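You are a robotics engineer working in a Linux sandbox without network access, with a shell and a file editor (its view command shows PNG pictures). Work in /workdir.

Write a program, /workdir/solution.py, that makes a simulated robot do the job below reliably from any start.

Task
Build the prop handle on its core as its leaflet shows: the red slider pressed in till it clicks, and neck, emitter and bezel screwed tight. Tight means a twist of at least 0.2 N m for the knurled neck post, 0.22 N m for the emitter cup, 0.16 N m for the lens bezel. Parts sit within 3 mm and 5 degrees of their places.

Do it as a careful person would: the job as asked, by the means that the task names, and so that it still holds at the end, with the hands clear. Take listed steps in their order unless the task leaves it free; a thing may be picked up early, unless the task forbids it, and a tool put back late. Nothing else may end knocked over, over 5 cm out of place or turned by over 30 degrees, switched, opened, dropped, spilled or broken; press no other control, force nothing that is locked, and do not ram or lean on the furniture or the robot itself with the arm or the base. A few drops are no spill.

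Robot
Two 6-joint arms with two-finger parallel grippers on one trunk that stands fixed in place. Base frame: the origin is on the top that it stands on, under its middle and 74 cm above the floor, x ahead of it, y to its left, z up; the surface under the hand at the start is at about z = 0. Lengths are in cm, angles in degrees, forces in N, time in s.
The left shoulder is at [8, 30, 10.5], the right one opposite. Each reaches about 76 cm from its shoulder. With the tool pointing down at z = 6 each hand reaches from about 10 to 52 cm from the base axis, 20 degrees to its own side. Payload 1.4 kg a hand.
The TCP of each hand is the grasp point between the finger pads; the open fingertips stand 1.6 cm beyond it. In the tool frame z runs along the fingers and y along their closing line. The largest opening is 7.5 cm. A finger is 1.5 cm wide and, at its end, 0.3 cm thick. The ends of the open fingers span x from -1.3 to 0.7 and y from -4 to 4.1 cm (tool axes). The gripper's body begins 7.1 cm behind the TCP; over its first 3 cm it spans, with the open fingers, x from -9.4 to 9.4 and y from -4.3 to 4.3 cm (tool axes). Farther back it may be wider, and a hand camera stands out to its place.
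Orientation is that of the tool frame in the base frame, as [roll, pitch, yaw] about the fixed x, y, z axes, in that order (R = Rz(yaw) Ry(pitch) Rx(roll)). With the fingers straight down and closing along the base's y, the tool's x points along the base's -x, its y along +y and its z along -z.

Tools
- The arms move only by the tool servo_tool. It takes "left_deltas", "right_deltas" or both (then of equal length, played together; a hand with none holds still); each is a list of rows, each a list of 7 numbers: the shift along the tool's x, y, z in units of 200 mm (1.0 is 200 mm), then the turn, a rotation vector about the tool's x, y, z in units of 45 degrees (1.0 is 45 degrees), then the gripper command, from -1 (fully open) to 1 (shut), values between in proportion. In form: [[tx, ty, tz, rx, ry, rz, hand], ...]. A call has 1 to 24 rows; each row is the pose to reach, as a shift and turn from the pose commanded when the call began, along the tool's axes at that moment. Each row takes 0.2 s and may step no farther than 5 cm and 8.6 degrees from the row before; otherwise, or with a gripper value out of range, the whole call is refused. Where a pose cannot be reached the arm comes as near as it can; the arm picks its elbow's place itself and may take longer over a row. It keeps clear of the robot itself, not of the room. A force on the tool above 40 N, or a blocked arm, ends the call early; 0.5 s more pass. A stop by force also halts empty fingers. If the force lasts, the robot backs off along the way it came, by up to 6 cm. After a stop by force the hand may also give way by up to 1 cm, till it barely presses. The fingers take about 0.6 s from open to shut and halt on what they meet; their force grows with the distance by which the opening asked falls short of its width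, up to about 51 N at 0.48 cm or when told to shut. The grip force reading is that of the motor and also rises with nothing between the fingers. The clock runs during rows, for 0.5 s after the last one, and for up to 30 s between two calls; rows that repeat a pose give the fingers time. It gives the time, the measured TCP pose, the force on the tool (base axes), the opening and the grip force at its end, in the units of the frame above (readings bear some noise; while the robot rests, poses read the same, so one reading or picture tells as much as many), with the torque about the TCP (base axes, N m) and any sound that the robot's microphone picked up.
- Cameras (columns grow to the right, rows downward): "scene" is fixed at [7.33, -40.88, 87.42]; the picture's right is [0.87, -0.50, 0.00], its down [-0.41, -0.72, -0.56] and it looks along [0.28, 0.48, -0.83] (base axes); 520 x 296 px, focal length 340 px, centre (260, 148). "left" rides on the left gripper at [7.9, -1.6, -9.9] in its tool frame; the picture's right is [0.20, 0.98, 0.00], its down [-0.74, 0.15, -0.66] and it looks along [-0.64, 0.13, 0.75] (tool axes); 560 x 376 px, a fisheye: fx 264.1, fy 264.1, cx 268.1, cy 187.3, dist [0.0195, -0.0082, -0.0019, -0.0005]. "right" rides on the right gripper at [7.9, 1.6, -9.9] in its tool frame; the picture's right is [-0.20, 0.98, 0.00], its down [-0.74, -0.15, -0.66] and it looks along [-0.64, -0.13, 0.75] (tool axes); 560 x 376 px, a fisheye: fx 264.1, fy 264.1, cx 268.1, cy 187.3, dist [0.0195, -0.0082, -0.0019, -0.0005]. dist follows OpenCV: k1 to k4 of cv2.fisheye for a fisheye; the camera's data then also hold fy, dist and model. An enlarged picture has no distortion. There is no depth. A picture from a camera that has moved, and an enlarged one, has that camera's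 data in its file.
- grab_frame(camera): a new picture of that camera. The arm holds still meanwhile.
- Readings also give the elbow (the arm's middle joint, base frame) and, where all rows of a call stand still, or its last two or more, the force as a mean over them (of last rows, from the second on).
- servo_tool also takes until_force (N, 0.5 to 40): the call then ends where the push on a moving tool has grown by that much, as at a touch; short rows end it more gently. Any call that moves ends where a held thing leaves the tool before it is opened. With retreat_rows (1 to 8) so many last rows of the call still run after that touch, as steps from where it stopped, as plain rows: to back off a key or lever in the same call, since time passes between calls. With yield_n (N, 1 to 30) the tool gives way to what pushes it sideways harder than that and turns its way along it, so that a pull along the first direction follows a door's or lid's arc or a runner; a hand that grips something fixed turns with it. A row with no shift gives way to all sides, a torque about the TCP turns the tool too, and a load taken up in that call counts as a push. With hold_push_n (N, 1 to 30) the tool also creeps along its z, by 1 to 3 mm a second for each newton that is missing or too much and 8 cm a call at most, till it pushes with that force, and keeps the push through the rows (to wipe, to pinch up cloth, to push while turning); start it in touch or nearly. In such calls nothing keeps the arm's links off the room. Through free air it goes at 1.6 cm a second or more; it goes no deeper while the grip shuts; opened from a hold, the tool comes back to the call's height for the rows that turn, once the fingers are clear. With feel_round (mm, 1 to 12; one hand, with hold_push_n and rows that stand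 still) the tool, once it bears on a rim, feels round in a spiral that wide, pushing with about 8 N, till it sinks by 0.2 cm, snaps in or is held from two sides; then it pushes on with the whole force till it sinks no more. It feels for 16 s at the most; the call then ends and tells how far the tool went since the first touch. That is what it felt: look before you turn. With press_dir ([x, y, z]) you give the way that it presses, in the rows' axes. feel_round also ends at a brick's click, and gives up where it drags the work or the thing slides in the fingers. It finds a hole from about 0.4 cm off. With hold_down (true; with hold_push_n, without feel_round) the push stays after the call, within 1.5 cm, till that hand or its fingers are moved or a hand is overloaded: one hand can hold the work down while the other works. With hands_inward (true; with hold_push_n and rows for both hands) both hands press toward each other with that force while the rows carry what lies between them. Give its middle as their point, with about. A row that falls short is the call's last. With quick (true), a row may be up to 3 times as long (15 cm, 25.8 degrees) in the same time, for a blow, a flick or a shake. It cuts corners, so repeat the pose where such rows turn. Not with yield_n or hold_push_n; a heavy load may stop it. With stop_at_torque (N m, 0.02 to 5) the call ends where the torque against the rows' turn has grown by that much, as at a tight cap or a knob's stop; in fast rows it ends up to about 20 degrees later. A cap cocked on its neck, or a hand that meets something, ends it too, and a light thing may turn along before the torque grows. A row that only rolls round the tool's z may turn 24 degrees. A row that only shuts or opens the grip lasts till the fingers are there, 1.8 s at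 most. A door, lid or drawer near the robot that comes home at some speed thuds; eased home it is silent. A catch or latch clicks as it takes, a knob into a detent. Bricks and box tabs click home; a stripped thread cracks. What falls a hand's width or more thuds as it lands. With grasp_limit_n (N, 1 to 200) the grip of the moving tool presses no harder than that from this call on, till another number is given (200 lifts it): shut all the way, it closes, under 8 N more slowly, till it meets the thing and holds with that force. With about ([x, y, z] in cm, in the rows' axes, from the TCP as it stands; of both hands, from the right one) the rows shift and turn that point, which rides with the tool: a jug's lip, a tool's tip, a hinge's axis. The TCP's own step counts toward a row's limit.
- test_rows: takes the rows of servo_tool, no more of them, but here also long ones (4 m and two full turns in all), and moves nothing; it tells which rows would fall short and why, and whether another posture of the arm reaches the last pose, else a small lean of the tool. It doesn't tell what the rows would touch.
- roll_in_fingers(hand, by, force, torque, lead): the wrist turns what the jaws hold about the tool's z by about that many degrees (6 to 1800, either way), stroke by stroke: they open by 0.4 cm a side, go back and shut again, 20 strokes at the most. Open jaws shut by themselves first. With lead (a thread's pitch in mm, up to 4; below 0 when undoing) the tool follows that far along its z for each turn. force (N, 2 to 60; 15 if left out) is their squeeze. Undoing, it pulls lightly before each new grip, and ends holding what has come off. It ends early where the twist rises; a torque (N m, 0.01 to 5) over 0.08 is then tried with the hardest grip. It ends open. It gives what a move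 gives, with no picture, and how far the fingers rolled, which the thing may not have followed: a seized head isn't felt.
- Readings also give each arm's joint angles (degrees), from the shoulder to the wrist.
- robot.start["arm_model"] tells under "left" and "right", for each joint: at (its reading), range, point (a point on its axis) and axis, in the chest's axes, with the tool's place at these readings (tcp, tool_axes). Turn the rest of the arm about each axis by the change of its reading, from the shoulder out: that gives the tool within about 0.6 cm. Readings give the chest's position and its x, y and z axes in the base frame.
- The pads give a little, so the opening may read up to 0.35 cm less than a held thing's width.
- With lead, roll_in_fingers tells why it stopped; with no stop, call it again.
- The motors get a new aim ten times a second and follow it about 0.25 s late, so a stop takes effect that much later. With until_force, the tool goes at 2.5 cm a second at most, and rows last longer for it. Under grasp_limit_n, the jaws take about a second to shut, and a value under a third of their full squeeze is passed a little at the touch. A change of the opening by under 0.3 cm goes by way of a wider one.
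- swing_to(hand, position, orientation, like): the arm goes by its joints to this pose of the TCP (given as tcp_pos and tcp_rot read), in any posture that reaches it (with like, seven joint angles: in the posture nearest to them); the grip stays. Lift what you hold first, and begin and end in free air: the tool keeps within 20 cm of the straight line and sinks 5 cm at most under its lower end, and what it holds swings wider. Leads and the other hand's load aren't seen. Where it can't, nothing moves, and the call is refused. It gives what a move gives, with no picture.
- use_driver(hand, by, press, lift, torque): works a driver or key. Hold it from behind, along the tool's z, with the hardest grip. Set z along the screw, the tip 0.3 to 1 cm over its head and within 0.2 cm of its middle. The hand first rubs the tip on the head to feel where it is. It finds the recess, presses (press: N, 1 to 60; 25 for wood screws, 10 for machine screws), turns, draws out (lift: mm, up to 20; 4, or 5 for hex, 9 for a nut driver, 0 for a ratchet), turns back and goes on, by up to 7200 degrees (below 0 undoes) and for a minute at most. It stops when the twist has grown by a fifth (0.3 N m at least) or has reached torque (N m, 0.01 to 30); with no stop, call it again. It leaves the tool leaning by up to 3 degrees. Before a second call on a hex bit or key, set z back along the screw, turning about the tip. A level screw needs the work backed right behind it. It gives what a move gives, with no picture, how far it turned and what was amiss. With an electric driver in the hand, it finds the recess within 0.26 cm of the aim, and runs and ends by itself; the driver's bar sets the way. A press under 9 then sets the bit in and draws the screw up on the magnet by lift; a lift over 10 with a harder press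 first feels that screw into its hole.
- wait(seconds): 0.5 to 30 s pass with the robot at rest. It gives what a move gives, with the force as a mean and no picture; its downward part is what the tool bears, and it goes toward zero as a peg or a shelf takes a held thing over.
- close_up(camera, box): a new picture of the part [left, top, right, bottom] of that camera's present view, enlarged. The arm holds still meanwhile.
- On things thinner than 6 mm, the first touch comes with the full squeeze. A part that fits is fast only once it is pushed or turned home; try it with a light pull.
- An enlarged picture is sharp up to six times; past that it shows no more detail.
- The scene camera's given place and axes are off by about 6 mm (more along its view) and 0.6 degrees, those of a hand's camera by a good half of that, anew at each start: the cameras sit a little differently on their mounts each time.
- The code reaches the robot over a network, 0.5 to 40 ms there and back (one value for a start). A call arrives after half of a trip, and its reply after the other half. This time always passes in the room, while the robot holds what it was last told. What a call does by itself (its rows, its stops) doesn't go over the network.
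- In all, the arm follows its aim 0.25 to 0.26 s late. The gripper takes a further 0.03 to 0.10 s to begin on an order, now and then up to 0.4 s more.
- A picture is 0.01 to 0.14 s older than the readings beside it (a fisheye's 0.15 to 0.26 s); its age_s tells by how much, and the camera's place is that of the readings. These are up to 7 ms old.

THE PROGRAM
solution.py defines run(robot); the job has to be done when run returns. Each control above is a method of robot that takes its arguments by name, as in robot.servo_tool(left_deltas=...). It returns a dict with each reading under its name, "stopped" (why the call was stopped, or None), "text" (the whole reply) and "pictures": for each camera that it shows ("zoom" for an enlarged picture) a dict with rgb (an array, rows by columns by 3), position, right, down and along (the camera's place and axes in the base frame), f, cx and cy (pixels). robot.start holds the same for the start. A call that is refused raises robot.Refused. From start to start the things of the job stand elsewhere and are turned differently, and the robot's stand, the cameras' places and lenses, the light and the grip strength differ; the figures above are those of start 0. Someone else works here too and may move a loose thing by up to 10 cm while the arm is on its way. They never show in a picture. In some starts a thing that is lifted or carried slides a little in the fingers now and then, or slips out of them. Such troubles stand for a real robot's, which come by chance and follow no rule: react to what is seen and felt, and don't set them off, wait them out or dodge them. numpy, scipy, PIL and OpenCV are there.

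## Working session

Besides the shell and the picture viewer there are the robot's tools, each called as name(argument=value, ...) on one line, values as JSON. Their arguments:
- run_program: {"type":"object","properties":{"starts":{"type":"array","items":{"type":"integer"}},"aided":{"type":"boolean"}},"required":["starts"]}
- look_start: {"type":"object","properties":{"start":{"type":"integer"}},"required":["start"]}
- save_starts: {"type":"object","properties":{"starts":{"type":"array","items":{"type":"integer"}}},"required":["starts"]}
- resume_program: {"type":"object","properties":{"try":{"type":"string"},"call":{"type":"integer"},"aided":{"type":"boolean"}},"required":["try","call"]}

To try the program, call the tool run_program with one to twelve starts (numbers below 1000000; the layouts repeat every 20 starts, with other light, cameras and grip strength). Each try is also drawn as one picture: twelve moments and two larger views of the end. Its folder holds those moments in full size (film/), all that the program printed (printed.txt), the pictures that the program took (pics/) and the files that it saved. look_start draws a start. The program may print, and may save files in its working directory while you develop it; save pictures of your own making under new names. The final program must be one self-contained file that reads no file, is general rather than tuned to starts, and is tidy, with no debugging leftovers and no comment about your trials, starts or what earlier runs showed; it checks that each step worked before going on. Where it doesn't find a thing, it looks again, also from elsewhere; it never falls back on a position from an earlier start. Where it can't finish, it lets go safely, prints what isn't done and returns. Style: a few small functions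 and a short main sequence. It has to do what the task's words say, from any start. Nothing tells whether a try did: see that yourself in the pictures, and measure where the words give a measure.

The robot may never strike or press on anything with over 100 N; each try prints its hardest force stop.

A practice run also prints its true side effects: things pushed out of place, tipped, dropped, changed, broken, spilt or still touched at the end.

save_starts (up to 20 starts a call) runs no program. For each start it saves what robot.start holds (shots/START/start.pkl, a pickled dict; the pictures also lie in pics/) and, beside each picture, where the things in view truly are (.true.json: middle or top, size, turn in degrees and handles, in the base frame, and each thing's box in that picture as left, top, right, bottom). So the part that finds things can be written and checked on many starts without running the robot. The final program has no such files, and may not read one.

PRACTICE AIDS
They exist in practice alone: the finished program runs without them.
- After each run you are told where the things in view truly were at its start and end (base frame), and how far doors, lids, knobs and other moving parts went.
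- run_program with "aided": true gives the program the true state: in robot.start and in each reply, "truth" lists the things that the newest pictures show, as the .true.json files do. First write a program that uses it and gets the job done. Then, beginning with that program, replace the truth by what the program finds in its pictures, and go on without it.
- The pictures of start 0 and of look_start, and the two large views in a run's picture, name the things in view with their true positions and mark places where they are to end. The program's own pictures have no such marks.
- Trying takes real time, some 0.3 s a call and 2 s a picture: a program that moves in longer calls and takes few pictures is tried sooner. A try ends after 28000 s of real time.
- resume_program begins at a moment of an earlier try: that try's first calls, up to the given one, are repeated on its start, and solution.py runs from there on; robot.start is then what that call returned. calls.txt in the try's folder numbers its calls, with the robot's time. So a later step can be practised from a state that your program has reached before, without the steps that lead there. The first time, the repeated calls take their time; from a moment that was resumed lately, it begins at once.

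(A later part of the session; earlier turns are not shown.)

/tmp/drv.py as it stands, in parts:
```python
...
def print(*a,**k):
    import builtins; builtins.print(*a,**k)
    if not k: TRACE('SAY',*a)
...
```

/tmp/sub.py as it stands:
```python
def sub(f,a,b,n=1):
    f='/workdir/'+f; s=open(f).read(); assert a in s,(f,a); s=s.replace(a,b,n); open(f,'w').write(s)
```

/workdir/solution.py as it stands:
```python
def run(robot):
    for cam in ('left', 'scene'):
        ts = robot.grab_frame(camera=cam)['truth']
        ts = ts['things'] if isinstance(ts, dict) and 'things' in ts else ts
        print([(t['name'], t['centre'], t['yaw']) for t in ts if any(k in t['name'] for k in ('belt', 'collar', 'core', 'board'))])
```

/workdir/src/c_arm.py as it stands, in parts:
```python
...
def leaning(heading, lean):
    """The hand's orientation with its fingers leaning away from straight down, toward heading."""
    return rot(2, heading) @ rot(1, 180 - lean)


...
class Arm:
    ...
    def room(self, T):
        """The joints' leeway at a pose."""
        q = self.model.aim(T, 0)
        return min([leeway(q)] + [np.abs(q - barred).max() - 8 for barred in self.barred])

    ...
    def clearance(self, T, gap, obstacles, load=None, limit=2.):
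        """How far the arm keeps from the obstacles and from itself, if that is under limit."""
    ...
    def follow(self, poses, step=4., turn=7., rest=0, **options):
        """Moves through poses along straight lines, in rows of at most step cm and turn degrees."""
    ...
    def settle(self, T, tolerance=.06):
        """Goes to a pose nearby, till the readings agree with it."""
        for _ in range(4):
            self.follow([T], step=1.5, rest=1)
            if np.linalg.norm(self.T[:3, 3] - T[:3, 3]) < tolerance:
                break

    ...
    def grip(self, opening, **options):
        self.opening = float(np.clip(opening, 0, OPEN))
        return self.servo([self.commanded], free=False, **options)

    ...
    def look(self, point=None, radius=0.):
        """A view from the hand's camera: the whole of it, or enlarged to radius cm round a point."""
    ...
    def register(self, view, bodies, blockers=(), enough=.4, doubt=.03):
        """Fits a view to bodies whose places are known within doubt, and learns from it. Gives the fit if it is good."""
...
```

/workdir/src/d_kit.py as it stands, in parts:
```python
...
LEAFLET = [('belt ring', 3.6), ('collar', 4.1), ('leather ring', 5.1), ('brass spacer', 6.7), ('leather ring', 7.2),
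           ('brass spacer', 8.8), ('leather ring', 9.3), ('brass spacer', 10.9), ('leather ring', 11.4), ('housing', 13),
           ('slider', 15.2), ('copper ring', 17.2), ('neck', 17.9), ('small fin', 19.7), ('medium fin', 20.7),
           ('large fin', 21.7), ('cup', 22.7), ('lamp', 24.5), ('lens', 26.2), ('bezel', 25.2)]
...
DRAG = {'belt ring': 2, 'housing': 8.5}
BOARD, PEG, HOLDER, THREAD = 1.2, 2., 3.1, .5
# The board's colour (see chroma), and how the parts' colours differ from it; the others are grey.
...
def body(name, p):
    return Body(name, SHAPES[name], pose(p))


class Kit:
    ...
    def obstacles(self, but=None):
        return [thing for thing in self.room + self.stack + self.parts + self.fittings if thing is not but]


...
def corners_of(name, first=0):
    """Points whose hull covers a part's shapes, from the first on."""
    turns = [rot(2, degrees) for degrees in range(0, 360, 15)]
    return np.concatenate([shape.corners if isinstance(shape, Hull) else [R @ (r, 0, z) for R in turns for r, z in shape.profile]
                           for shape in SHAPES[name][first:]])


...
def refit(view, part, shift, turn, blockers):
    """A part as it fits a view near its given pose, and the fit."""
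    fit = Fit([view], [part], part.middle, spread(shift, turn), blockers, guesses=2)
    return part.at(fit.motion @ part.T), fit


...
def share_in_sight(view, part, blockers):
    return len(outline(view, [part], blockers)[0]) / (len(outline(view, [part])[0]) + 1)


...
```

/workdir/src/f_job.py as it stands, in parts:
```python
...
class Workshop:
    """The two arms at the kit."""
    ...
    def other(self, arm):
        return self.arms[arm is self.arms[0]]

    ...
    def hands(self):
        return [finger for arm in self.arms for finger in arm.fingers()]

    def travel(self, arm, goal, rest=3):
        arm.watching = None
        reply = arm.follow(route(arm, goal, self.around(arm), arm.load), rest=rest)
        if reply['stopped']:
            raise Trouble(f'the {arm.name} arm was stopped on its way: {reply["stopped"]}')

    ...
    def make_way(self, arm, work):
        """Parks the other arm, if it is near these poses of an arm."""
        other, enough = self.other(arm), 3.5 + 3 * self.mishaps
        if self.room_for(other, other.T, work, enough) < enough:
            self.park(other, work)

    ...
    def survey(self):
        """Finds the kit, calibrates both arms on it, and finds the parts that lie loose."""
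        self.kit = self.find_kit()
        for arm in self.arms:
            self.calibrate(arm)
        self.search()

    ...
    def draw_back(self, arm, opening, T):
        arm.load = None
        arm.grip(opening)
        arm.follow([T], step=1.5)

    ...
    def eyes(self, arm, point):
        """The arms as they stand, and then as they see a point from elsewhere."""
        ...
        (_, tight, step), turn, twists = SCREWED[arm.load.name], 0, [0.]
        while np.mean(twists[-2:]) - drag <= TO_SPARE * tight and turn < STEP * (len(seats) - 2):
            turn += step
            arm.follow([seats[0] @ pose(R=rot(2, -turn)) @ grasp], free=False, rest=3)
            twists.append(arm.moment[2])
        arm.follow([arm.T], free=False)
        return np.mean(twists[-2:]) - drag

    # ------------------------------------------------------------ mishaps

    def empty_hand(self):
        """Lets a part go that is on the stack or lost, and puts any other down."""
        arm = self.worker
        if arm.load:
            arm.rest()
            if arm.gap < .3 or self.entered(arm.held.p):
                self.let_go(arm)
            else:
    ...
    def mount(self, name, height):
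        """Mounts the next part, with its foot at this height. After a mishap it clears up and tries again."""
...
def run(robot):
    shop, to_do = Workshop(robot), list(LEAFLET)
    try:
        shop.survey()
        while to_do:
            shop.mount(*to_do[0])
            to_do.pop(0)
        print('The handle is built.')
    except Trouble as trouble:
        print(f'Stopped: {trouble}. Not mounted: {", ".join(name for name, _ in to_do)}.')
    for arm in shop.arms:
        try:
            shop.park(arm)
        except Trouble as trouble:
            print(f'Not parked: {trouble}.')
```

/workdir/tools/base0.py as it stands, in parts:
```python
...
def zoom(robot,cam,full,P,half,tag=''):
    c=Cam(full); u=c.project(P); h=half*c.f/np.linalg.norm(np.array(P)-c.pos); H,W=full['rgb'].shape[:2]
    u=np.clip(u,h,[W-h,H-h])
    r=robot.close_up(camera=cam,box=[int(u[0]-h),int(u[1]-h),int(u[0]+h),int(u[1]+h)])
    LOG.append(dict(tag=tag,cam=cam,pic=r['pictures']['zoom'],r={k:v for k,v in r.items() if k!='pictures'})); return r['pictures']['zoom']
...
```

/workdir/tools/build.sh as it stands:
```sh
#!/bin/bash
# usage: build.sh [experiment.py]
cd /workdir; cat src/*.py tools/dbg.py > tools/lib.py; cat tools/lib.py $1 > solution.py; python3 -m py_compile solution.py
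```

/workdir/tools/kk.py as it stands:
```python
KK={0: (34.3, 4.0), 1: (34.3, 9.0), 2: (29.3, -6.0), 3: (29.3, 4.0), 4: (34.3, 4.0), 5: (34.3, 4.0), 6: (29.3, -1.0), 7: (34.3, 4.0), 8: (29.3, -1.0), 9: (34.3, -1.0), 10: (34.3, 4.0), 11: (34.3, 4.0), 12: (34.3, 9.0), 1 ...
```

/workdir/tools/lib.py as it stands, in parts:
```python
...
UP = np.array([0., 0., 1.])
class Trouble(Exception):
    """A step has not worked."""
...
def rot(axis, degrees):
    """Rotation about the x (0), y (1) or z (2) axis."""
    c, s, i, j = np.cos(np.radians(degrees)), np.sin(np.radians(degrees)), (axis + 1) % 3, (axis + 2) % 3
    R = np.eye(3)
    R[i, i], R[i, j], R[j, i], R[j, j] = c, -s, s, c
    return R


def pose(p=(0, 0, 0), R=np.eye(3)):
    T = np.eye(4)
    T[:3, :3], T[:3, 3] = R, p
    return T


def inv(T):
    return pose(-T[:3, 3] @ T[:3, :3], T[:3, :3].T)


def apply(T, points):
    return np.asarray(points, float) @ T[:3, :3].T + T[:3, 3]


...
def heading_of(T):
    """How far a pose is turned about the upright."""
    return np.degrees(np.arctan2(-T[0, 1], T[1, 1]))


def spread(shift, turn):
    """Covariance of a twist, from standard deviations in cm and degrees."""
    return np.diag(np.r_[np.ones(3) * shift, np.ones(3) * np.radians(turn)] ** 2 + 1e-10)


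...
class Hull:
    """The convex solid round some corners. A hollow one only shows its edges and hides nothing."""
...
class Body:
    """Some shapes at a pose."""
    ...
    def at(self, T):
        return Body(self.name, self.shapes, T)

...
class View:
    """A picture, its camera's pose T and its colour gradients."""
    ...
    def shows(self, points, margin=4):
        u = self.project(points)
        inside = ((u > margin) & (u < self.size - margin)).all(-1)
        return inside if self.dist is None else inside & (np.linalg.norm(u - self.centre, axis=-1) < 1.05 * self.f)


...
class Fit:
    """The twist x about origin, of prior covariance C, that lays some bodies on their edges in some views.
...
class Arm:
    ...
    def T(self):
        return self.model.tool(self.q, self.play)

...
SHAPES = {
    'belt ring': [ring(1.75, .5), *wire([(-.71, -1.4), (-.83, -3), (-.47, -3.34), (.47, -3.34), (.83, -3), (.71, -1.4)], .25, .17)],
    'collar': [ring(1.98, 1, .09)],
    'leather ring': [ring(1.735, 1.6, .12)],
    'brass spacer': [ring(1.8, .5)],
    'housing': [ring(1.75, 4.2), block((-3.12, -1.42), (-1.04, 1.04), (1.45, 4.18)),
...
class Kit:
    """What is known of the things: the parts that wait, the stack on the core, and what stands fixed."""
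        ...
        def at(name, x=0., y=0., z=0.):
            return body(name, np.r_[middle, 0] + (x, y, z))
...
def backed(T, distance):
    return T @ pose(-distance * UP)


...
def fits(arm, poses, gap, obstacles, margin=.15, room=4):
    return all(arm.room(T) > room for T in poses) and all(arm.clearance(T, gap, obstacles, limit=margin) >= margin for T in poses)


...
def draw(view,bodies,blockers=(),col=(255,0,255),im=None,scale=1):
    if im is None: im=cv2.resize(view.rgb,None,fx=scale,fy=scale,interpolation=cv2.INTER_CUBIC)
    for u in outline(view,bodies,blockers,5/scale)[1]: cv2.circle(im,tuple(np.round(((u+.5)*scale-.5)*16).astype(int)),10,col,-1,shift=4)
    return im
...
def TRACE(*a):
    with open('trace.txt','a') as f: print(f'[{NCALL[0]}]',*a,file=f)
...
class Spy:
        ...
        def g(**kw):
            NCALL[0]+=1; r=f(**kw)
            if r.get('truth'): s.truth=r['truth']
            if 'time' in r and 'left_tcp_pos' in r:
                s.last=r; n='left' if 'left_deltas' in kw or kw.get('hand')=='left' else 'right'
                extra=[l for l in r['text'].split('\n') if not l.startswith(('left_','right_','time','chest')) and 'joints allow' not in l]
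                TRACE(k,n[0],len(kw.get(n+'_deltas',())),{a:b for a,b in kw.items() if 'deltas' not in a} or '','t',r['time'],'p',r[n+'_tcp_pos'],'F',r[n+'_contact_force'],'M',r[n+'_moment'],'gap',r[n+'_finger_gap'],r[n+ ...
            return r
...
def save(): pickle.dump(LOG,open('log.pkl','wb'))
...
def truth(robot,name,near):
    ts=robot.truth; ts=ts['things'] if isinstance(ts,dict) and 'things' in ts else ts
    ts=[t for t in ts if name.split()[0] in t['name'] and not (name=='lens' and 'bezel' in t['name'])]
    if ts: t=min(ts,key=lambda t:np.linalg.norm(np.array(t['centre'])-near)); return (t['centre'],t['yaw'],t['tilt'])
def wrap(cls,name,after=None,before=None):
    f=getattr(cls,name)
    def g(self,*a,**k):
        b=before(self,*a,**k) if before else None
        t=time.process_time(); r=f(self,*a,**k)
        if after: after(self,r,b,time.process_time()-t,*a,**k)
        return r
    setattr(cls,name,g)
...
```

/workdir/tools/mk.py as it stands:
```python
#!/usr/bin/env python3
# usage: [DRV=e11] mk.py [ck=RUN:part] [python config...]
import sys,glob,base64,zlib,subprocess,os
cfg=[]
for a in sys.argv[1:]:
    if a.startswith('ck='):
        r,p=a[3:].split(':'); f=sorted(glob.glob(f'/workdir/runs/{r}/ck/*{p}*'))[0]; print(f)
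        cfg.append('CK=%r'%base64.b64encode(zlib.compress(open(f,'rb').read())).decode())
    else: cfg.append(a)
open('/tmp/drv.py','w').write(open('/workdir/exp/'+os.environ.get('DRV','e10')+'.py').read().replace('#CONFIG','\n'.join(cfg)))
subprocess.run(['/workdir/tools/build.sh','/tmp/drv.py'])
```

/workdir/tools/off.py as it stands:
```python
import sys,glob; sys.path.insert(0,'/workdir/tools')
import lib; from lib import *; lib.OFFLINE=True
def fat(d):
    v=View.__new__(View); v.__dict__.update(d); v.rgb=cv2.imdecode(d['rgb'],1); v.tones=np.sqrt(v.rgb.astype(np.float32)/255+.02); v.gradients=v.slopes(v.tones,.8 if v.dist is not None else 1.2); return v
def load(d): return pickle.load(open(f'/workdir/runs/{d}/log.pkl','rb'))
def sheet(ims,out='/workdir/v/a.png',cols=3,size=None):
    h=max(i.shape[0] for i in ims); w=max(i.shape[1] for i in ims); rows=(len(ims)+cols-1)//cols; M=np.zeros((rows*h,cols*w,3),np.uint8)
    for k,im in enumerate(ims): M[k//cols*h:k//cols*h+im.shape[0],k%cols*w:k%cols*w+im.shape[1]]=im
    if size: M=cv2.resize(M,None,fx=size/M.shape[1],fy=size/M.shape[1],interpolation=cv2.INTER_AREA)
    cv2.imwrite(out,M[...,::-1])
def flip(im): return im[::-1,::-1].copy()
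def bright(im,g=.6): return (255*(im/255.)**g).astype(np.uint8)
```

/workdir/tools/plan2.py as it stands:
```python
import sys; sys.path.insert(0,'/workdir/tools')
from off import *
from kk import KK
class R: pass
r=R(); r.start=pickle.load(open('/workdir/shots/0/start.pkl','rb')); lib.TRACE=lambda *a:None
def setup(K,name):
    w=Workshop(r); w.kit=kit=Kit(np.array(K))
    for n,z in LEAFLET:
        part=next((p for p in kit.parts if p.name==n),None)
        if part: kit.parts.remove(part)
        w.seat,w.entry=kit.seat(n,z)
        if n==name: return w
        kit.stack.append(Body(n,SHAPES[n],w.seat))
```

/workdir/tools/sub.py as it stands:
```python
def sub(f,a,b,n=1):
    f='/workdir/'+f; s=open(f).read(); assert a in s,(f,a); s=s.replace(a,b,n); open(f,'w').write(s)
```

resume_program(try="050_start145", call=120, aided=true)

```text
start 145: the program ran to its end; ended at 233 s after 2 calls; force stops 0; side effects: none; picture: runs/052_start145/film.png
truly, at the start (base frame, cm): belt ring middle [34.3, 14.1, 2.3], turned -90.0 degrees; ribbed collar middle [42.1, 30.0, 2.5], turned -90.0 degrees; leather grip ring middle [26.5, 22.5, 2.8], turned -90.0 degrees; brass spacer middle [34.3, 37.5, 2.3], turned -90.0 degrees; leather grip ring middle [42.1, 15.0, 2.8], turned -90.0 degrees; brass spacer middle [26.5, 30.0, 2.3], turned -90.0 degrees; leather grip ring middle [34.3, 22.5, 2.8], turned -90.0 degrees; brass spacer middle [26.5, 15.0, 2.3], turned -90.0 degrees; leather grip ring middle [42.1, 22.5, 2.8], turned -90.0 degrees; switch housing middle [33.6, 30.0, 4.1], turned -90.0 degrees; copper ring middle [26.5, -22.6, 2.4], turned -90.0 degrees; small cooling fin middle [26.5, -7.0, 2.5], turned -90.0 degrees; medium cooling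 fin middle [42.1, -22.6, 2.5], turned -90.0 degrees; large cooling fin middle [34.3, -7.0, 2.5], turned -90.0 degrees; lamp module middle [35.0, -28.9, 2.4], turned -126.0 degrees; green lens middle [18.4, -19.1, 1.0], turned 48.0 degrees
truly, at the end (base frame, cm): belt ring middle [33.6, 3.1, 3.9], turned -88.0 degrees; ribbed collar middle [28.8, 7.4, 1.7], turned -117.0 degrees; leather grip ring middle [26.5, 22.5, 2.8], turned -90.0 degrees; brass spacer middle [34.3, 37.5, 2.3], turned -90.0 degrees; leather grip ring middle [42.1, 15.0, 2.8], turned -90.0 degrees; brass spacer middle [26.5, 30.0, 2.3], turned -90.0 degrees; leather grip ring middle [34.3, 22.5, 2.8], turned -90.0 degrees; brass spacer middle [26.5, 15.0, 2.3], turned -90.0 degrees; leather grip ring middle [42.1, 22.5, 2.8], turned -90.0 degrees; switch housing middle [33.6, 30.0, 4.1], turned -90.0 degrees; copper ring middle [26.5, -22.6, 2.4], turned -90.0 degrees; small cooling fin middle [26.5, -7.0, 2.5], turned -90.0 degrees; medium cooling fin middle [42.1, -22.6, 2.5], turned -90.0 degrees; large cooling fin middle [34.3, -7.0, 2.5], turned -90.0 degrees; lamp module middle [35.0, -28.9, 2.4], turned -126.0 degrees; green lens middle [18.4, -19.1, 1.0], turned 48.0 degrees
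[('belt ring', [33.6, 3.1, 3.9], -88.0), ('ribbed collar', [28.8, 7.4, 1.7], -117.0)]
[('belt ring', [33.6, 3.1, 3.9], -88.0), ('ribbed collar', [28.8, 7.4, 1.7], -117.0)]
```

resume_program(try="050_start145", call=454, aided=true)

```text
start 145: the program ran to its end; ended at 690 s after 2 calls; force stops 0; side effects: none; picture: runs/053_start145/film.png
truly, at the start (base frame, cm): belt ring middle [34.3, 14.1, 2.3], turned -90.0 degrees; ribbed collar middle [42.1, 30.0, 2.5], turned -90.0 degrees; leather grip ring middle [26.5, 22.5, 2.8], turned -90.0 degrees; brass spacer middle [34.3, 37.5, 2.3], turned -90.0 degrees; leather grip ring middle [42.1, 15.0, 2.8], turned -90.0 degrees; brass spacer middle [26.5, 30.0, 2.3], turned -90.0 degrees; leather grip ring middle [34.3, 22.5, 2.8], turned -90.0 degrees; brass spacer middle [26.5, 15.0, 2.3], turned -90.0 degrees; leather grip ring middle [42.1, 22.5, 2.8], turned -90.0 degrees; switch housing middle [33.6, 30.0, 4.1], turned -90.0 degrees; copper ring middle [26.5, -22.6, 2.4], turned -90.0 degrees; small cooling fin middle [26.5, -7.0, 2.5], turned -90.0 degrees; medium cooling fin middle [42.1, -22.6, 2.5], turned -90.0 degrees; large cooling fin middle [34.3, -7.0, 2.5], turned -90.0 degrees; lamp module middle [35.0, -28.9, 2.4], turned -126.0 degrees; green lens middle [18.4, -19.1, 1.0], turned 48.0 degrees
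truly, at the end (base frame, cm): belt ring middle [33.6, 3.1, 3.9], turned -88.0 degrees; ribbed collar middle [28.8, 7.4, 1.7], turned -117.0 degrees; leather grip ring middle [26.5, 22.5, 2.8], turned -90.0 degrees; brass spacer middle [34.3, 37.5, 2.3], turned -90.0 degrees; leather grip ring middle [42.1, 15.0, 2.8], turned -90.0 degrees; brass spacer middle [26.5, 30.0, 2.3], turned -90.0 degrees; leather grip ring middle [34.3, 22.5, 2.8], turned -90.0 degrees; brass spacer middle [26.5, 15.0, 2.3], turned -90.0 degrees; leather grip ring middle [42.1, 22.5, 2.8], turned -90.0 degrees; switch housing middle [33.6, 30.0, 4.1], turned -90.0 degrees; copper ring middle [26.5, -22.6, 2.4], turned -90.0 degrees; small cooling fin middle [26.5, -7.0, 2.5], turned -90.0 degrees; medium cooling fin middle [42.0, -22.6, 2.5], turned -77.0 degrees; large cooling fin middle [34.3, -7.0, 2.5], turned -90.0 degrees; lamp module middle [35.0, -28.9, 2.4], turned -126.0 degrees; green lens middle [18.4, -19.1, 1.0], turned 48.0 degrees
[('belt ring', [33.6, 3.1, 3.9], -88.0), ('ribbed collar', [28.8, 7.4, 1.7], -117.0)]
[('belt ring', [33.6, 3.1, 3.9], -88.0), ('ribbed collar', [28.8, 7.4, 1.7], -117.0)]
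```

```bash
cd /workdir && export OMP_NUM_THREADS=1 OPENBLAS_NUM_THREADS=1 && tools/mk.py && cp bak/final_a.py solution.py && cat runs/050_start145/pics/147_zoom.json && python3 - <<'E'
import cv2,numpy as np
ims=[]
for r,ns in (('050_start145',(87,147,170,223,248,274)),):
  for n in ns:
    a=cv2.resize(cv2.imread(f'runs/{r}/pics/{n:03d}_zoom.png')[::-1,::-1],(560,560)); a=(255*(a/255)**.7).astype(np.uint8); cv2.putText(a,str(n),(3,16),0,.55,(0,255,255),2); ims.append(a)
cv2.imwrite('v/a.png',np.vstack([np.hstack(ims[i:i+3]) for i in range(0,len(ims),3)]))
E
```

```text
{"position": [19.86, 14.48, 15.96], "right": [0.5615, 0.8203, -0.1089], "down": [0.1782, 0.0087, 0.9839], "along": [0.8081, -0.5718, -0.1413], "f": 1050.3, "cx": 278.0, "cy": 803.5, "age_s": 0.209}
```

View /workdir/v/a.png

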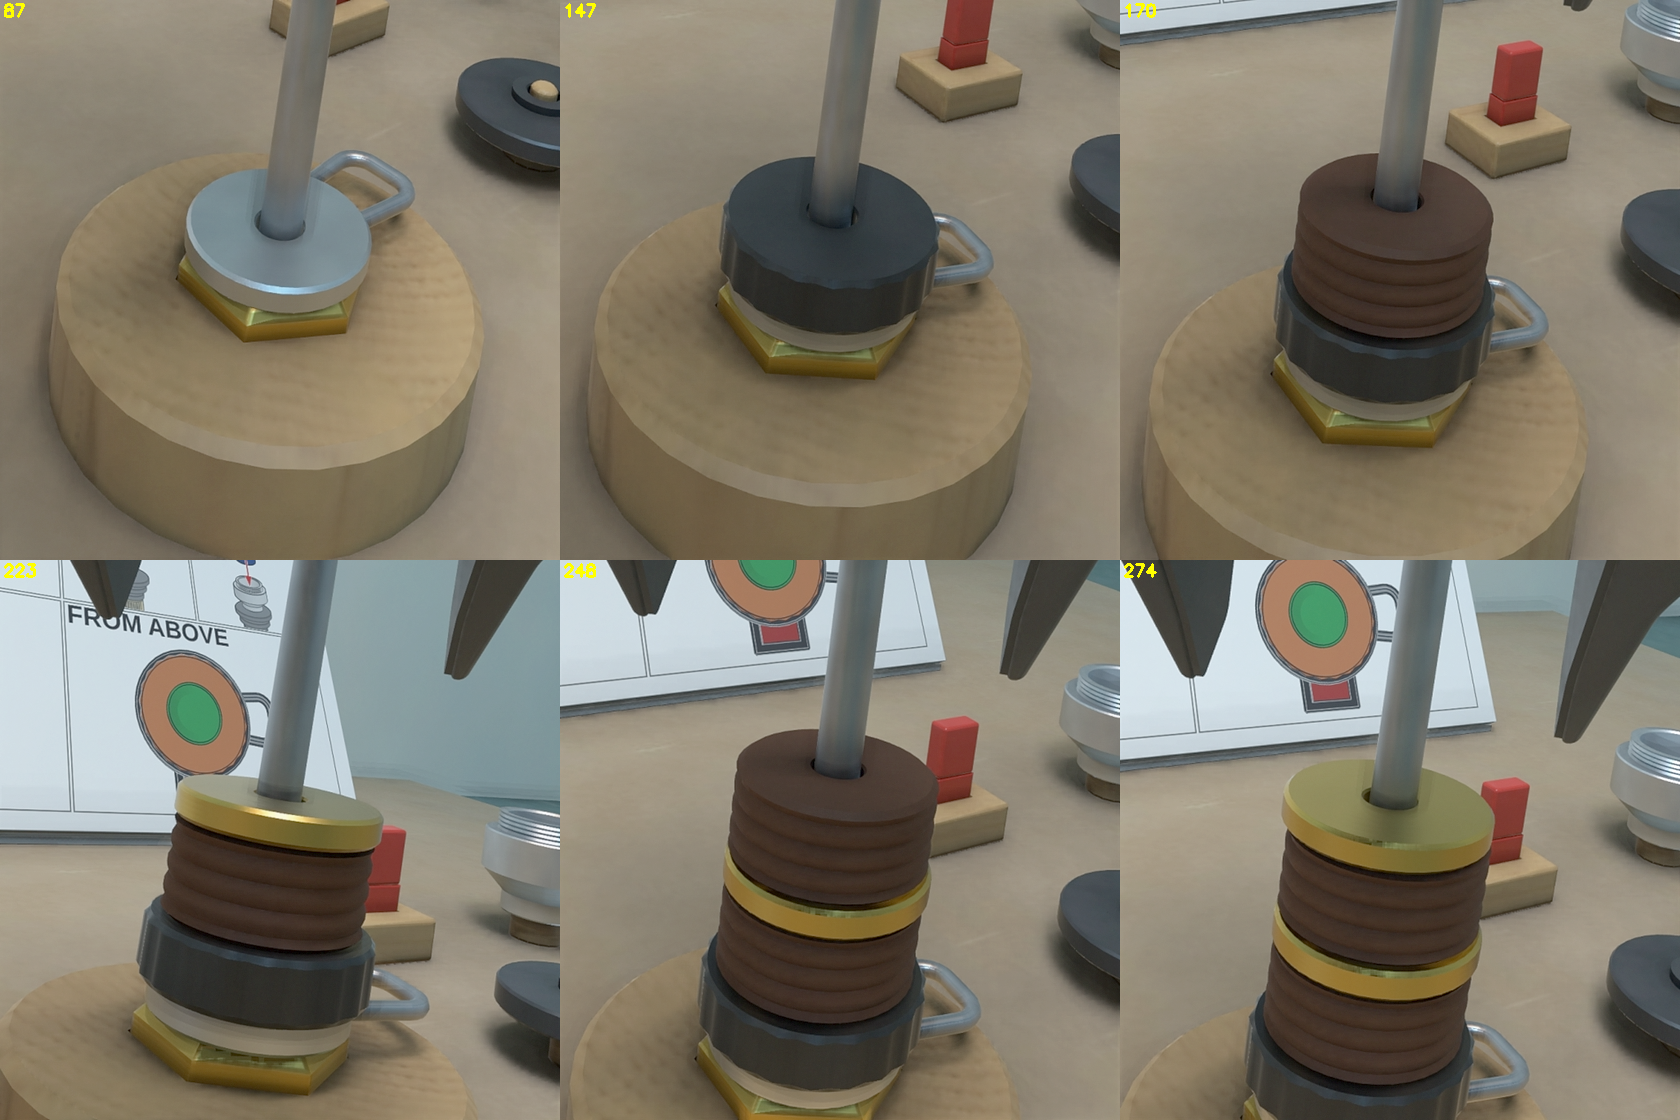

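```bash
cd /workdir && export OMP_NUM_THREADS=1 OPENBLAS_NUM_THREADS=1 && cat > tools/belt.py <<'E'
import sys,json; sys.path.insert(0,'/workdir/tools')
from off import *
from kk import KK
def hexa(r,a0): return Hull([rot(2,a+a0)@(r,0,z) for a in range(0,360,60) for z in (3.1,3.5)])
def view_of(f):
    d=json.load(open(f[:-3]+'json')); d['rgb']=cv2.imread(f)[...,::-1].copy(); return View(d)
def measure(f,K,r=2.05,a0=30,save=None):
    v=view_of(f); kit=Kit(np.array(K)); c=kit.stack[0].p
    if not v.shows(c+np.array([[0,-2.6,3.85],[-1.5,1,3.4]]),10).all() or np.linalg.norm(v.eye-c)>34: return None
    H=Body('hex',[hexa(r,a0)],pose(c)); disc=Body('disc',SHAPES['belt ring'][:1],pose(c+3.6*UP)); col=body('collar',c+4.1*UP)
    best=None
    for bs in ([H,kit.holder,disc,kit.stack[0]],[H,kit.holder,disc,col,kit.stack[0]],[H,kit.holder,disc,col,body('leather ring',c+5.1*UP),body('brass spacer',c+6.7*UP)]):
        F=Fit([v],bs,v.eye,spread(.8,3),guesses=4)
        if best is None or F.score>best[0].score: best=F,bs
    F,bs=best; v.T=inv(F.motion)@v.T
    F=Fit([v],bs,c+3.5*UP,spread(.3,2)); v.T=inv(F.motion)@v.T
    def yaw(b,bl):
        t=[refit(v,b.at(b.T@pose(R=rot(2,a))),[.03,.03,.05],[.3,.3,3],bl) for a in range(-12,13,3)]; s,g=max(t,key=lambda t:t[1].score); return s,g.score
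    h,hs=yaw(H,bs[2:]); l,ls=yaw(Body('loop',SHAPES['belt ring'][1:],disc.T),bs[2:])
    if save is not None: save.append(flip(draw(v,[h,l]+bs[1:])))
    return len(bs),F.score,heading_of(h.T),hs,heading_of(l.T),ls
if __name__=='__main__':
    if sys.argv[1]=='cal':
        ims=[]
        for r in (1.95,2.0,2.05,2.1):
            for a0 in (0,30): print(r,a0,np.round(measure('runs/050_start145/pics/087_zoom.png',KK[5],r,a0,ims),2))
        sheet(ims,cols=4,size=1600)
    else:
      for d in sys.argv[3:]:
        out=[]
        for f in sorted(glob.glob(d+'/pics/*zoom.png')):
            n=int(f.split('/')[-1].split('_')[0])
            m=50<n<400 and measure(f,KK[int(d.split('start')[1])%20],float(sys.argv[1]),float(sys.argv[2]))
            if m and m[1]>.4 and m[5]>.4 and m[3]>.3: out.append(f'{n}({m[0]-3}):{m[4]-m[2]:+.1f}')
        print(d[-3:],*out,flush=True)
E
time python3 tools/belt.py cal
```

```text
1.95 0 [5.   0.48 3.13 0.53 6.3  0.65]
1.95 30 [ 4.    0.6  -9.4   0.3   2.61  0.71]
2.0 0 [4.   0.61 0.67 0.44 2.83 0.68]
2.0 30 [ 4.    0.3  -4.34  0.18  6.37  0.56]
2.05 0 [ 4.    0.58 -0.72  0.38  1.37  0.68]
2.05 30 [ 4.    0.3  -8.52  0.18  4.62  0.56]
2.1 0 [5.   0.45 0.32 0.29 2.97 0.67]
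2.1 30 [ 4.    0.59 -6.48  0.2   3.24  0.71]
real	0m10.017s
user	0m9.659s
sys	0m0.146s
```

View /workdir/v/a.png

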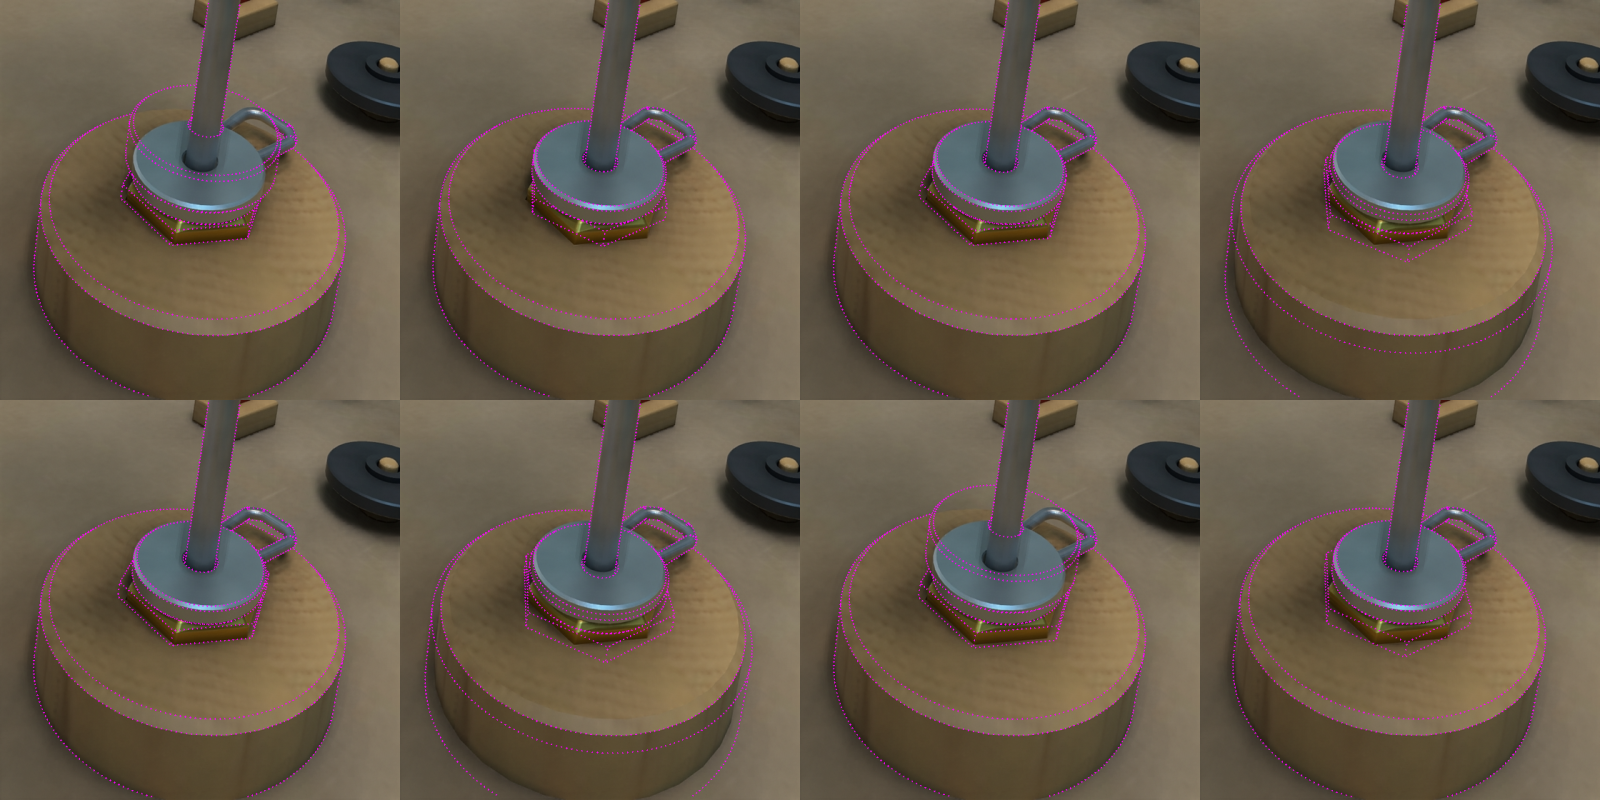

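```bash
cd /workdir && export OMP_NUM_THREADS=1 OPENBLAS_NUM_THREADS=1 && sed -i 's/for z in (3.1,3.5)/for z in (3.1,3.42)/' tools/belt.py && time (ls -d runs/050_* runs/049_* | xargs -n1 -P2 python3 tools/belt.py 1.97 0)
```

```text
123 96(2):+4.6 126(2):+4.7
120 107(2):-7.1 111(1):-6.7 114(1):-7.9 130(1):+1.7 182(2):+1.3 208(2):+1.1 256(3):+2.0
124 114(2):+0.6 177(3):+5.5 209(3):+3.8
127 126(2):+2.4 154(3):+2.1
130 108(1):+2.7 177(2):+3.5 225(2):+2.6 275(2):+1.7
131 92(1):+2.0 129(2):+1.8 161(3):+2.4 210(3):+3.3 309(2):+10.8
132 93(1):+4.5 97(1):+4.4 116(1):-0.5 157(2):+0.9 194(2):+1.0 236(3):+1.3
135 125(1):+1.8 167(2):+24.1 208(2):-0.2 239(3):-0.2
142 119(1):-0.5 157(2):+2.7 224(3):+2.7 256(3):+2.4
141 93(1):+11.9 97(2):+11.9 100(2):+14.1 118(2):+0.5 160(2):+1.4 204(2):+1.2 237(3):+1.9 270(3):+1.9
145 87(2):+2.7 147(2):-6.5 170(2):-7.0 223(3):-5.8
146 97(1):+2.0 124(2):+2.5 151(2):+2.0 255(2):-5.1
148 87(1):+2.2 121(2):+20.8 144(2):+2.3 174(3):+8.7 199(3):+3.0
149 98(1):+1.6 124(2):+1.6 288(2):-4.2
153 94(1):+1.3 126(2):+1.4 292(1):-7.5
154 83(1):+7.7 87(1):+8.8 108(1):-0.8 138(2):-0.9 162(2):+0.5 194(3):-0.7
156 93(1):+15.0 97(1):+13.5 100(1):+14.2 115(1):+12.9 116(1):+9.0 119(1):+10.0 122(1):+11.1 137(1):-2.8 177(2):+1.8 228(2):+1.0 255(3):+0.6
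157 88(1):+9.1 92(1):+9.6 95(1):+9.1 281(2):-5.9
159 332(1):-2.3
158 99(1):+2.8 170(2):+3.9 195(3):+3.8 222(3):+3.7
real	1m0.786s
user	1m53.520s
sys	0m2.112s
```

```bash
cd /workdir && export OMP_NUM_THREADS=1 OPENBLAS_NUM_THREADS=1 && cat > /tmp/ed.py <<'E'
import sys; sys.path.insert(0,'/workdir/tools')
from sub import sub
sub('src/f_job.py','''    # ------------------------------------------------------------ mishaps
''','''    # ------------------------------------------------------------ the parts that have to point one way

    def turn_of(self, name):
        """How far a part on the stack is turned from the leaflet's direction, as seen from its lug or loop."""
        part = next(part for part in self.kit.stack if part.name == name)
        lug = Body(name, part.shapes[1:], part.T)
        rest = [Body(other.name, other.shapes[:1], other.T) if other is part else other for other in self.kit.stack]
        point = apply(lug.T, corners_of(name, 1).mean(0))
        for eye in self.eyes(self.arms[1], point):
            view = eye.look(point, 5)
            anchor = eye.register(view, rest + [self.kit.holder], self.hands() + [lug], enough=.3, doubt=.1)
            guesses = [lug.at(lug.T @ pose(R=rot(2, turn))) for turn in range(-36, 37, 3)]
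            seen, fit = max((refit(view, guess, [.04, .04, .1], [.5, .5, 4], self.hands() + rest) for guess in guesses), key=evidence)
            if anchor and fit.score > .45 and share_in_sight(view, seen, self.hands() + rest) > .55 and view.shows(point, 80):
                part.T = part.T @ pose(R=rot(2, heading_of(seen.T) - heading_of(part.T)))
                return heading_of(part.T)
        raise Trouble(f'it is not to be seen which way the {name} points')

    def pinch_loop(self, turn):
        """Brings the belt ring to a turn: the right hand's fingers close till they just touch its loop on both sides."""
        arm, ring = self.arms[1], self.kit.stack[1]
        loop, opening = pose(ring.p, rot(2, turn)) @ pose(LOOP), LOOP_WIDTH + 1.4 + .11 * abs(heading_of(ring.T) - turn)
        poses = [backed(loop @ pose(R=leaning(90, lean)), PAD) for lean in (40, 45, 35, 50, 55, 60)]
        G = next((G for G in poses if fits(arm, [G, backed(G, 2), backed(G, 4)], opening, self.kit.obstacles())), None)
        if G is None:
            raise Trouble('the fingers cannot get at the belt ring')
        self.make_way(arm, [G, backed(G, 4)])
        arm.opening = opening
        self.travel(arm, backed(G, 4))
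        arm.follow([backed(G, 1.2)], step=1.5, rest=1)
        if not arm.follow([G], step=.4, until_force=8)['stopped']:
            arm.settle(G)
            arm.grip(LOOP_WIDTH)
        self.draw_back(arm, opening, backed(G, 4))
        arm.rest()

    def true_up_loop(self):
        """The rings that are laid on the belt ring may turn it; if they have, it is turned back."""
        aim, pinched = DRAG['belt ring'], False
        for _ in range(6):
            try:
                off = self.turn_of('belt ring') - DRAG['belt ring']
                if abs(off) < 3:
                    return
                print(f'Mishap: the belt ring has turned by {off:.0f} degrees.')
                aim -= pinched * np.clip(.7 * off, -4, 4)
                self.pinch_loop(aim)
                pinched = True
            except Trouble as trouble:
                print(f'Mishap: {trouble}.')

    def check_turns(self):
        for name in DRAG:
            off = self.turn_of(name)
            print(f'The {name} points {off:.1f} degrees off.')
            if abs(off) > 5:
                raise Trouble(f'the {name} does not point as the leaflet shows')

    # ------------------------------------------------------------ mishaps
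''')
sub('src/f_job.py','''        while to_do:
            shop.mount(*to_do[0])
            to_do.pop(0)
        print('The handle is built.')
    except Trouble as trouble:
        print(f'Stopped: {trouble}. Not mounted: {", ".join(name for name, _ in to_do)}.')
''','''        for name, height in LEAFLET:
            if name == 'housing':
                shop.true_up_loop()
            shop.mount(name, height)
            to_do.remove(name)
        shop.check_turns()
        print('The handle is built.')
    except Trouble as trouble:
        print(f'Not done: {trouble}. Not mounted: {", ".join(to_do) or "none"}.')
''')
sub('src/f_job.py','Workshop(robot), list(LEAFLET)','Workshop(robot), [name for name, _ in LEAFLET]')
sub('src/d_kit.py','''BOARD, PEG, HOLDER, THREAD =''','''# Where the pads are when the fingertips pinch the belt ring's loop, and how wide that is.
LOOP, LOOP_WIDTH = (0, -2.9, .6), 2.
BOARD, PEG, HOLDER, THREAD =''')
E
python3 /tmp/ed.py; cat > exp/e13.py <<'E'

import re
START=int((re.findall(r'start(\d+)',os.getcwd()) or [-1])[-1])
#CONFIG
def print(*a,**k):
    import builtins; builtins.print(*a,**k)
    if not k: TRACE('SAY',*a)
def run(robot):
    robot=Spy(robot); T0=time.time()
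    def tr(w,r,b,dt,name): t=truth(robot,name,w.kit.stack[0].p); print('TURN',name,round(r,1),'true',t and t[1]+90,'calls',NCALL[0]-b)
    wrap(Workshop,'turn_of',tr,lambda *a:NCALL[0])
    try:
        w=Workshop(robot); w.survey()
        for step in LEAFLET[:UPTO]: w.mount(*step)
        for d in (2,11,-4,16,2):
            DRAG['belt ring']=d; print('AIM',d); w.true_up_loop()
    except Exception:
        import traceback; print(traceback.format_exc()[-900:])
    robot.grab_frame(camera='scene'); TRACE('END',robot.last['time'],'cpu',round(time.process_time()),'wall',round(time.time()-T0))
E
DRV=e13 tools/mk.py UPTO=9; python3 - <<'E'
import sys; sys.path.insert(0,'/workdir/tools')
from plan2 import *
for K in sorted(set(KK.values())):
    w=setup(K,'housing'); arm=w.arms[1]; ring=w.kit.stack[1]
    for turn in (-4,2,8,16):
        loop=pose(ring.p,rot(2,turn))@pose(LOOP); o=3.4+.11*abs(2-turn)
        print(K,turn,[(lean,round(min(arm.clearance(backed(G,b),o,w.kit.obstacles()) for b in (0,2,4)),2).item(),round(arm.room(G))) for lean in (30,35,40,45,50,55,60) for G in [backed(loop@pose(R=leaning(90,lean)),PAD)]])
E
```

```text
(29.3, -6.0) -4 [(30, -1.65, 50), (35, -0.64, 46), (40, 0.29, 43), (45, 0.28, 39), (50, 0.27, 36), (55, 0.27, 32), (60, -0.24, 29)]
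(29.3, -6.0) 2 [(30, -1.65, 48), (35, -0.64, 49), (40, 0.29, 46), (45, -0.13, 43), (50, -0.42, 40), (55, -0.38, 37), (60, -1.32, 32)]
(29.3, -6.0) 8 [(30, -1.65, 45), (35, -0.64, 47), (40, -0.14, 50), (45, -1.09, 46), (50, -1.51, 40), (55, -1.54, 35), (60, -1.84, 29)]
(29.3, -6.0) 16 [(30, -1.65, 40), (35, -0.64, 41), (40, 0.33, 42), (45, 0.3, 41), (50, 0.28, 38), (55, 0.19, 33), (60, -0.39, 28)]
(29.3, -1.0) -4 [(30, -1.65, 54), (35, -0.64, 52), (40, 0.29, 47), (45, 0.28, 43), (50, 0.27, 39), (55, 0.27, 35), (60, -0.24, 30)]
(29.3, -1.0) 2 [(30, -1.65, 51), (35, -0.64, 55), (40, 0.29, 51), (45, -0.13, 47), (50, -0.42, 43), (55, -0.38, 39), (60, -1.32, 35)]
(29.3, -1.0) 8 [(30, -1.65, 48), (35, -0.64, 52), (40, -0.14, 54), (45, -1.09, 49), (50, -1.51, 44), (55, -1.54, 38), (60, -1.84, 33)]
(29.3, -1.0) 16 [(30, -1.65, 43), (35, -0.64, 46), (40, 0.33, 49), (45, 0.3, 45), (50, 0.28, 40), (55, 0.19, 35), (60, -0.39, 29)]
(29.3, 4.0) -4 [(30, -1.65, 55), (35, -0.64, 59), (40, 0.29, 54), (45, 0.28, 49), (50, 0.27, 44), (55, 0.27, 40), (60, -0.24, 35)]
(29.3, 4.0) 2 [(30, -1.65, 53), (35, -0.64, 59), (40, 0.29, 57), (45, -0.13, 52), (50, -0.42, 48), (55, -0.38, 44), (60, -1.32, 39)]
(29.3, 4.0) 8 [(30, -1.65, 49), (35, -0.64, 55), (40, -0.14, 57), (45, -1.09, 52), (50, -1.51, 47), (55, -1.54, 43), (60, -1.84, 38)]
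(29.3, 4.0) 16 [(30, -1.65, 44), (35, -0.64, 48), (40, 0.33, 53), (45, 0.3, 48), (50, 0.28, 43), (55, 0.19, 38), (60, -0.39, 33)]
(34.3, -1.0) -4 [(30, -1.65, 51), (35, -0.64, 56), (40, 0.29, 57), (45, 0.28, 53), (50, 0.27, 48), (55, 0.27, 44), (60, -0.24, 39)]
(34.3, -1.0) 2 [(30, -1.65, 47), (35, -0.64, 52), (40, 0.29, 54), (45, -0.13, 50), (50, -0.42, 45), (55, -0.38, 40), (60, -1.32, 35)]
(34.3, -1.0) 8 [(30, -1.65, 43), (35, -0.64, 47), (40, -0.14, 51), (45, -1.09, 47), (50, -1.51, 42), (55, -1.54, 36), (60, -1.84, 31)]
(34.3, -1.0) 16 [(30, -1.65, 38), (35, -0.64, 40), (40, 0.33, 42), (45, 0.3, 44), (50, 0.28, 39), (55, 0.19, 34), (60, -0.39, 28)]
(34.3, 4.0) -4 [(30, -1.65, 51), (35, -0.64, 58), (40, 0.29, 61), (45, 0.28, 57), (50, 0.27, 53), (55, 0.27, 49), (60, -0.24, 45)]
(34.3, 4.0) 2 [(30, -1.65, 48), (35, -0.64, 54), (40, 0.29, 57), (45, -0.13, 53), (50, -0.42, 48), (55, -0.38, 44), (60, -1.32, 40)]
(34.3, 4.0) 8 [(30, -1.65, 44), (35, -0.64, 49), (40, -0.14, 54), (45, -1.09, 50), (50, -1.51, 45), (55, -1.54, 40), (60, -1.84, 35)]
(34.3, 4.0) 16 [(30, -1.65, 38), (35, -0.64, 42), (40, 0.33, 46), (45, 0.3, 46), (50, 0.28, 41), (55, 0.19, 36), (60, -0.39, 31)]
(34.3, 9.0) -4 [(30, -1.65, 50), (35, -0.64, 57), (40, 0.29, 64), (45, 0.28, 60), (50, 0.27, 57), (55, 0.27, 53), (60, -0.24, 50)]
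(34.3, 9.0) 2 [(30, -1.65, 47), (35, -0.64, 54), (40, 0.29, 60), (45, -0.13, 56), (50, -0.42, 52), (55, -0.38, 48), (60, -1.32, 44)]
(34.3, 9.0) 8 [(30, -1.65, 43), (35, -0.64, 49), (40, -0.14, 55), (45, -1.09, 52), (50, -1.51, 48), (55, -1.54, 43), (60, -1.84, 39)]
(34.3, 9.0) 16 [(30, -1.65, 37), (35, -0.64, 42), (40, 0.33, 47), (45, 0.3, 48), (50, 0.28, 43), (55, 0.19, 38), (60, -0.39, 34)]
(34.3, 14.0) -4 [(30, -1.65, 47), (35, -0.64, 55), (40, 0.29, 63), (45, 0.28, 63), (50, 0.27, 60), (55, 0.27, 57), (60, -0.24, 55)]
(34.3, 14.0) 2 [(30, -1.65, 44), (35, -0.64, 51), (40, 0.29, 59), (45, -0.13, 59), (50, -0.42, 55), (55, -0.38, 52), (60, -1.32, 49)]
(34.3, 14.0) 8 [(30, -1.65, 40), (35, -0.64, 47), (40, -0.14, 54), (45, -1.09, 55), (50, -1.51, 51), (55, -1.54, 47), (60, -1.84, 43)]
(34.3, 14.0) 16 [(30, -1.65, 34), (35, -0.64, 40), (40, 0.33, 46), (45, 0.3, 50), (50, 0.28, 46), (55, 0.19, 41), (60, -0.39, 37)]
```

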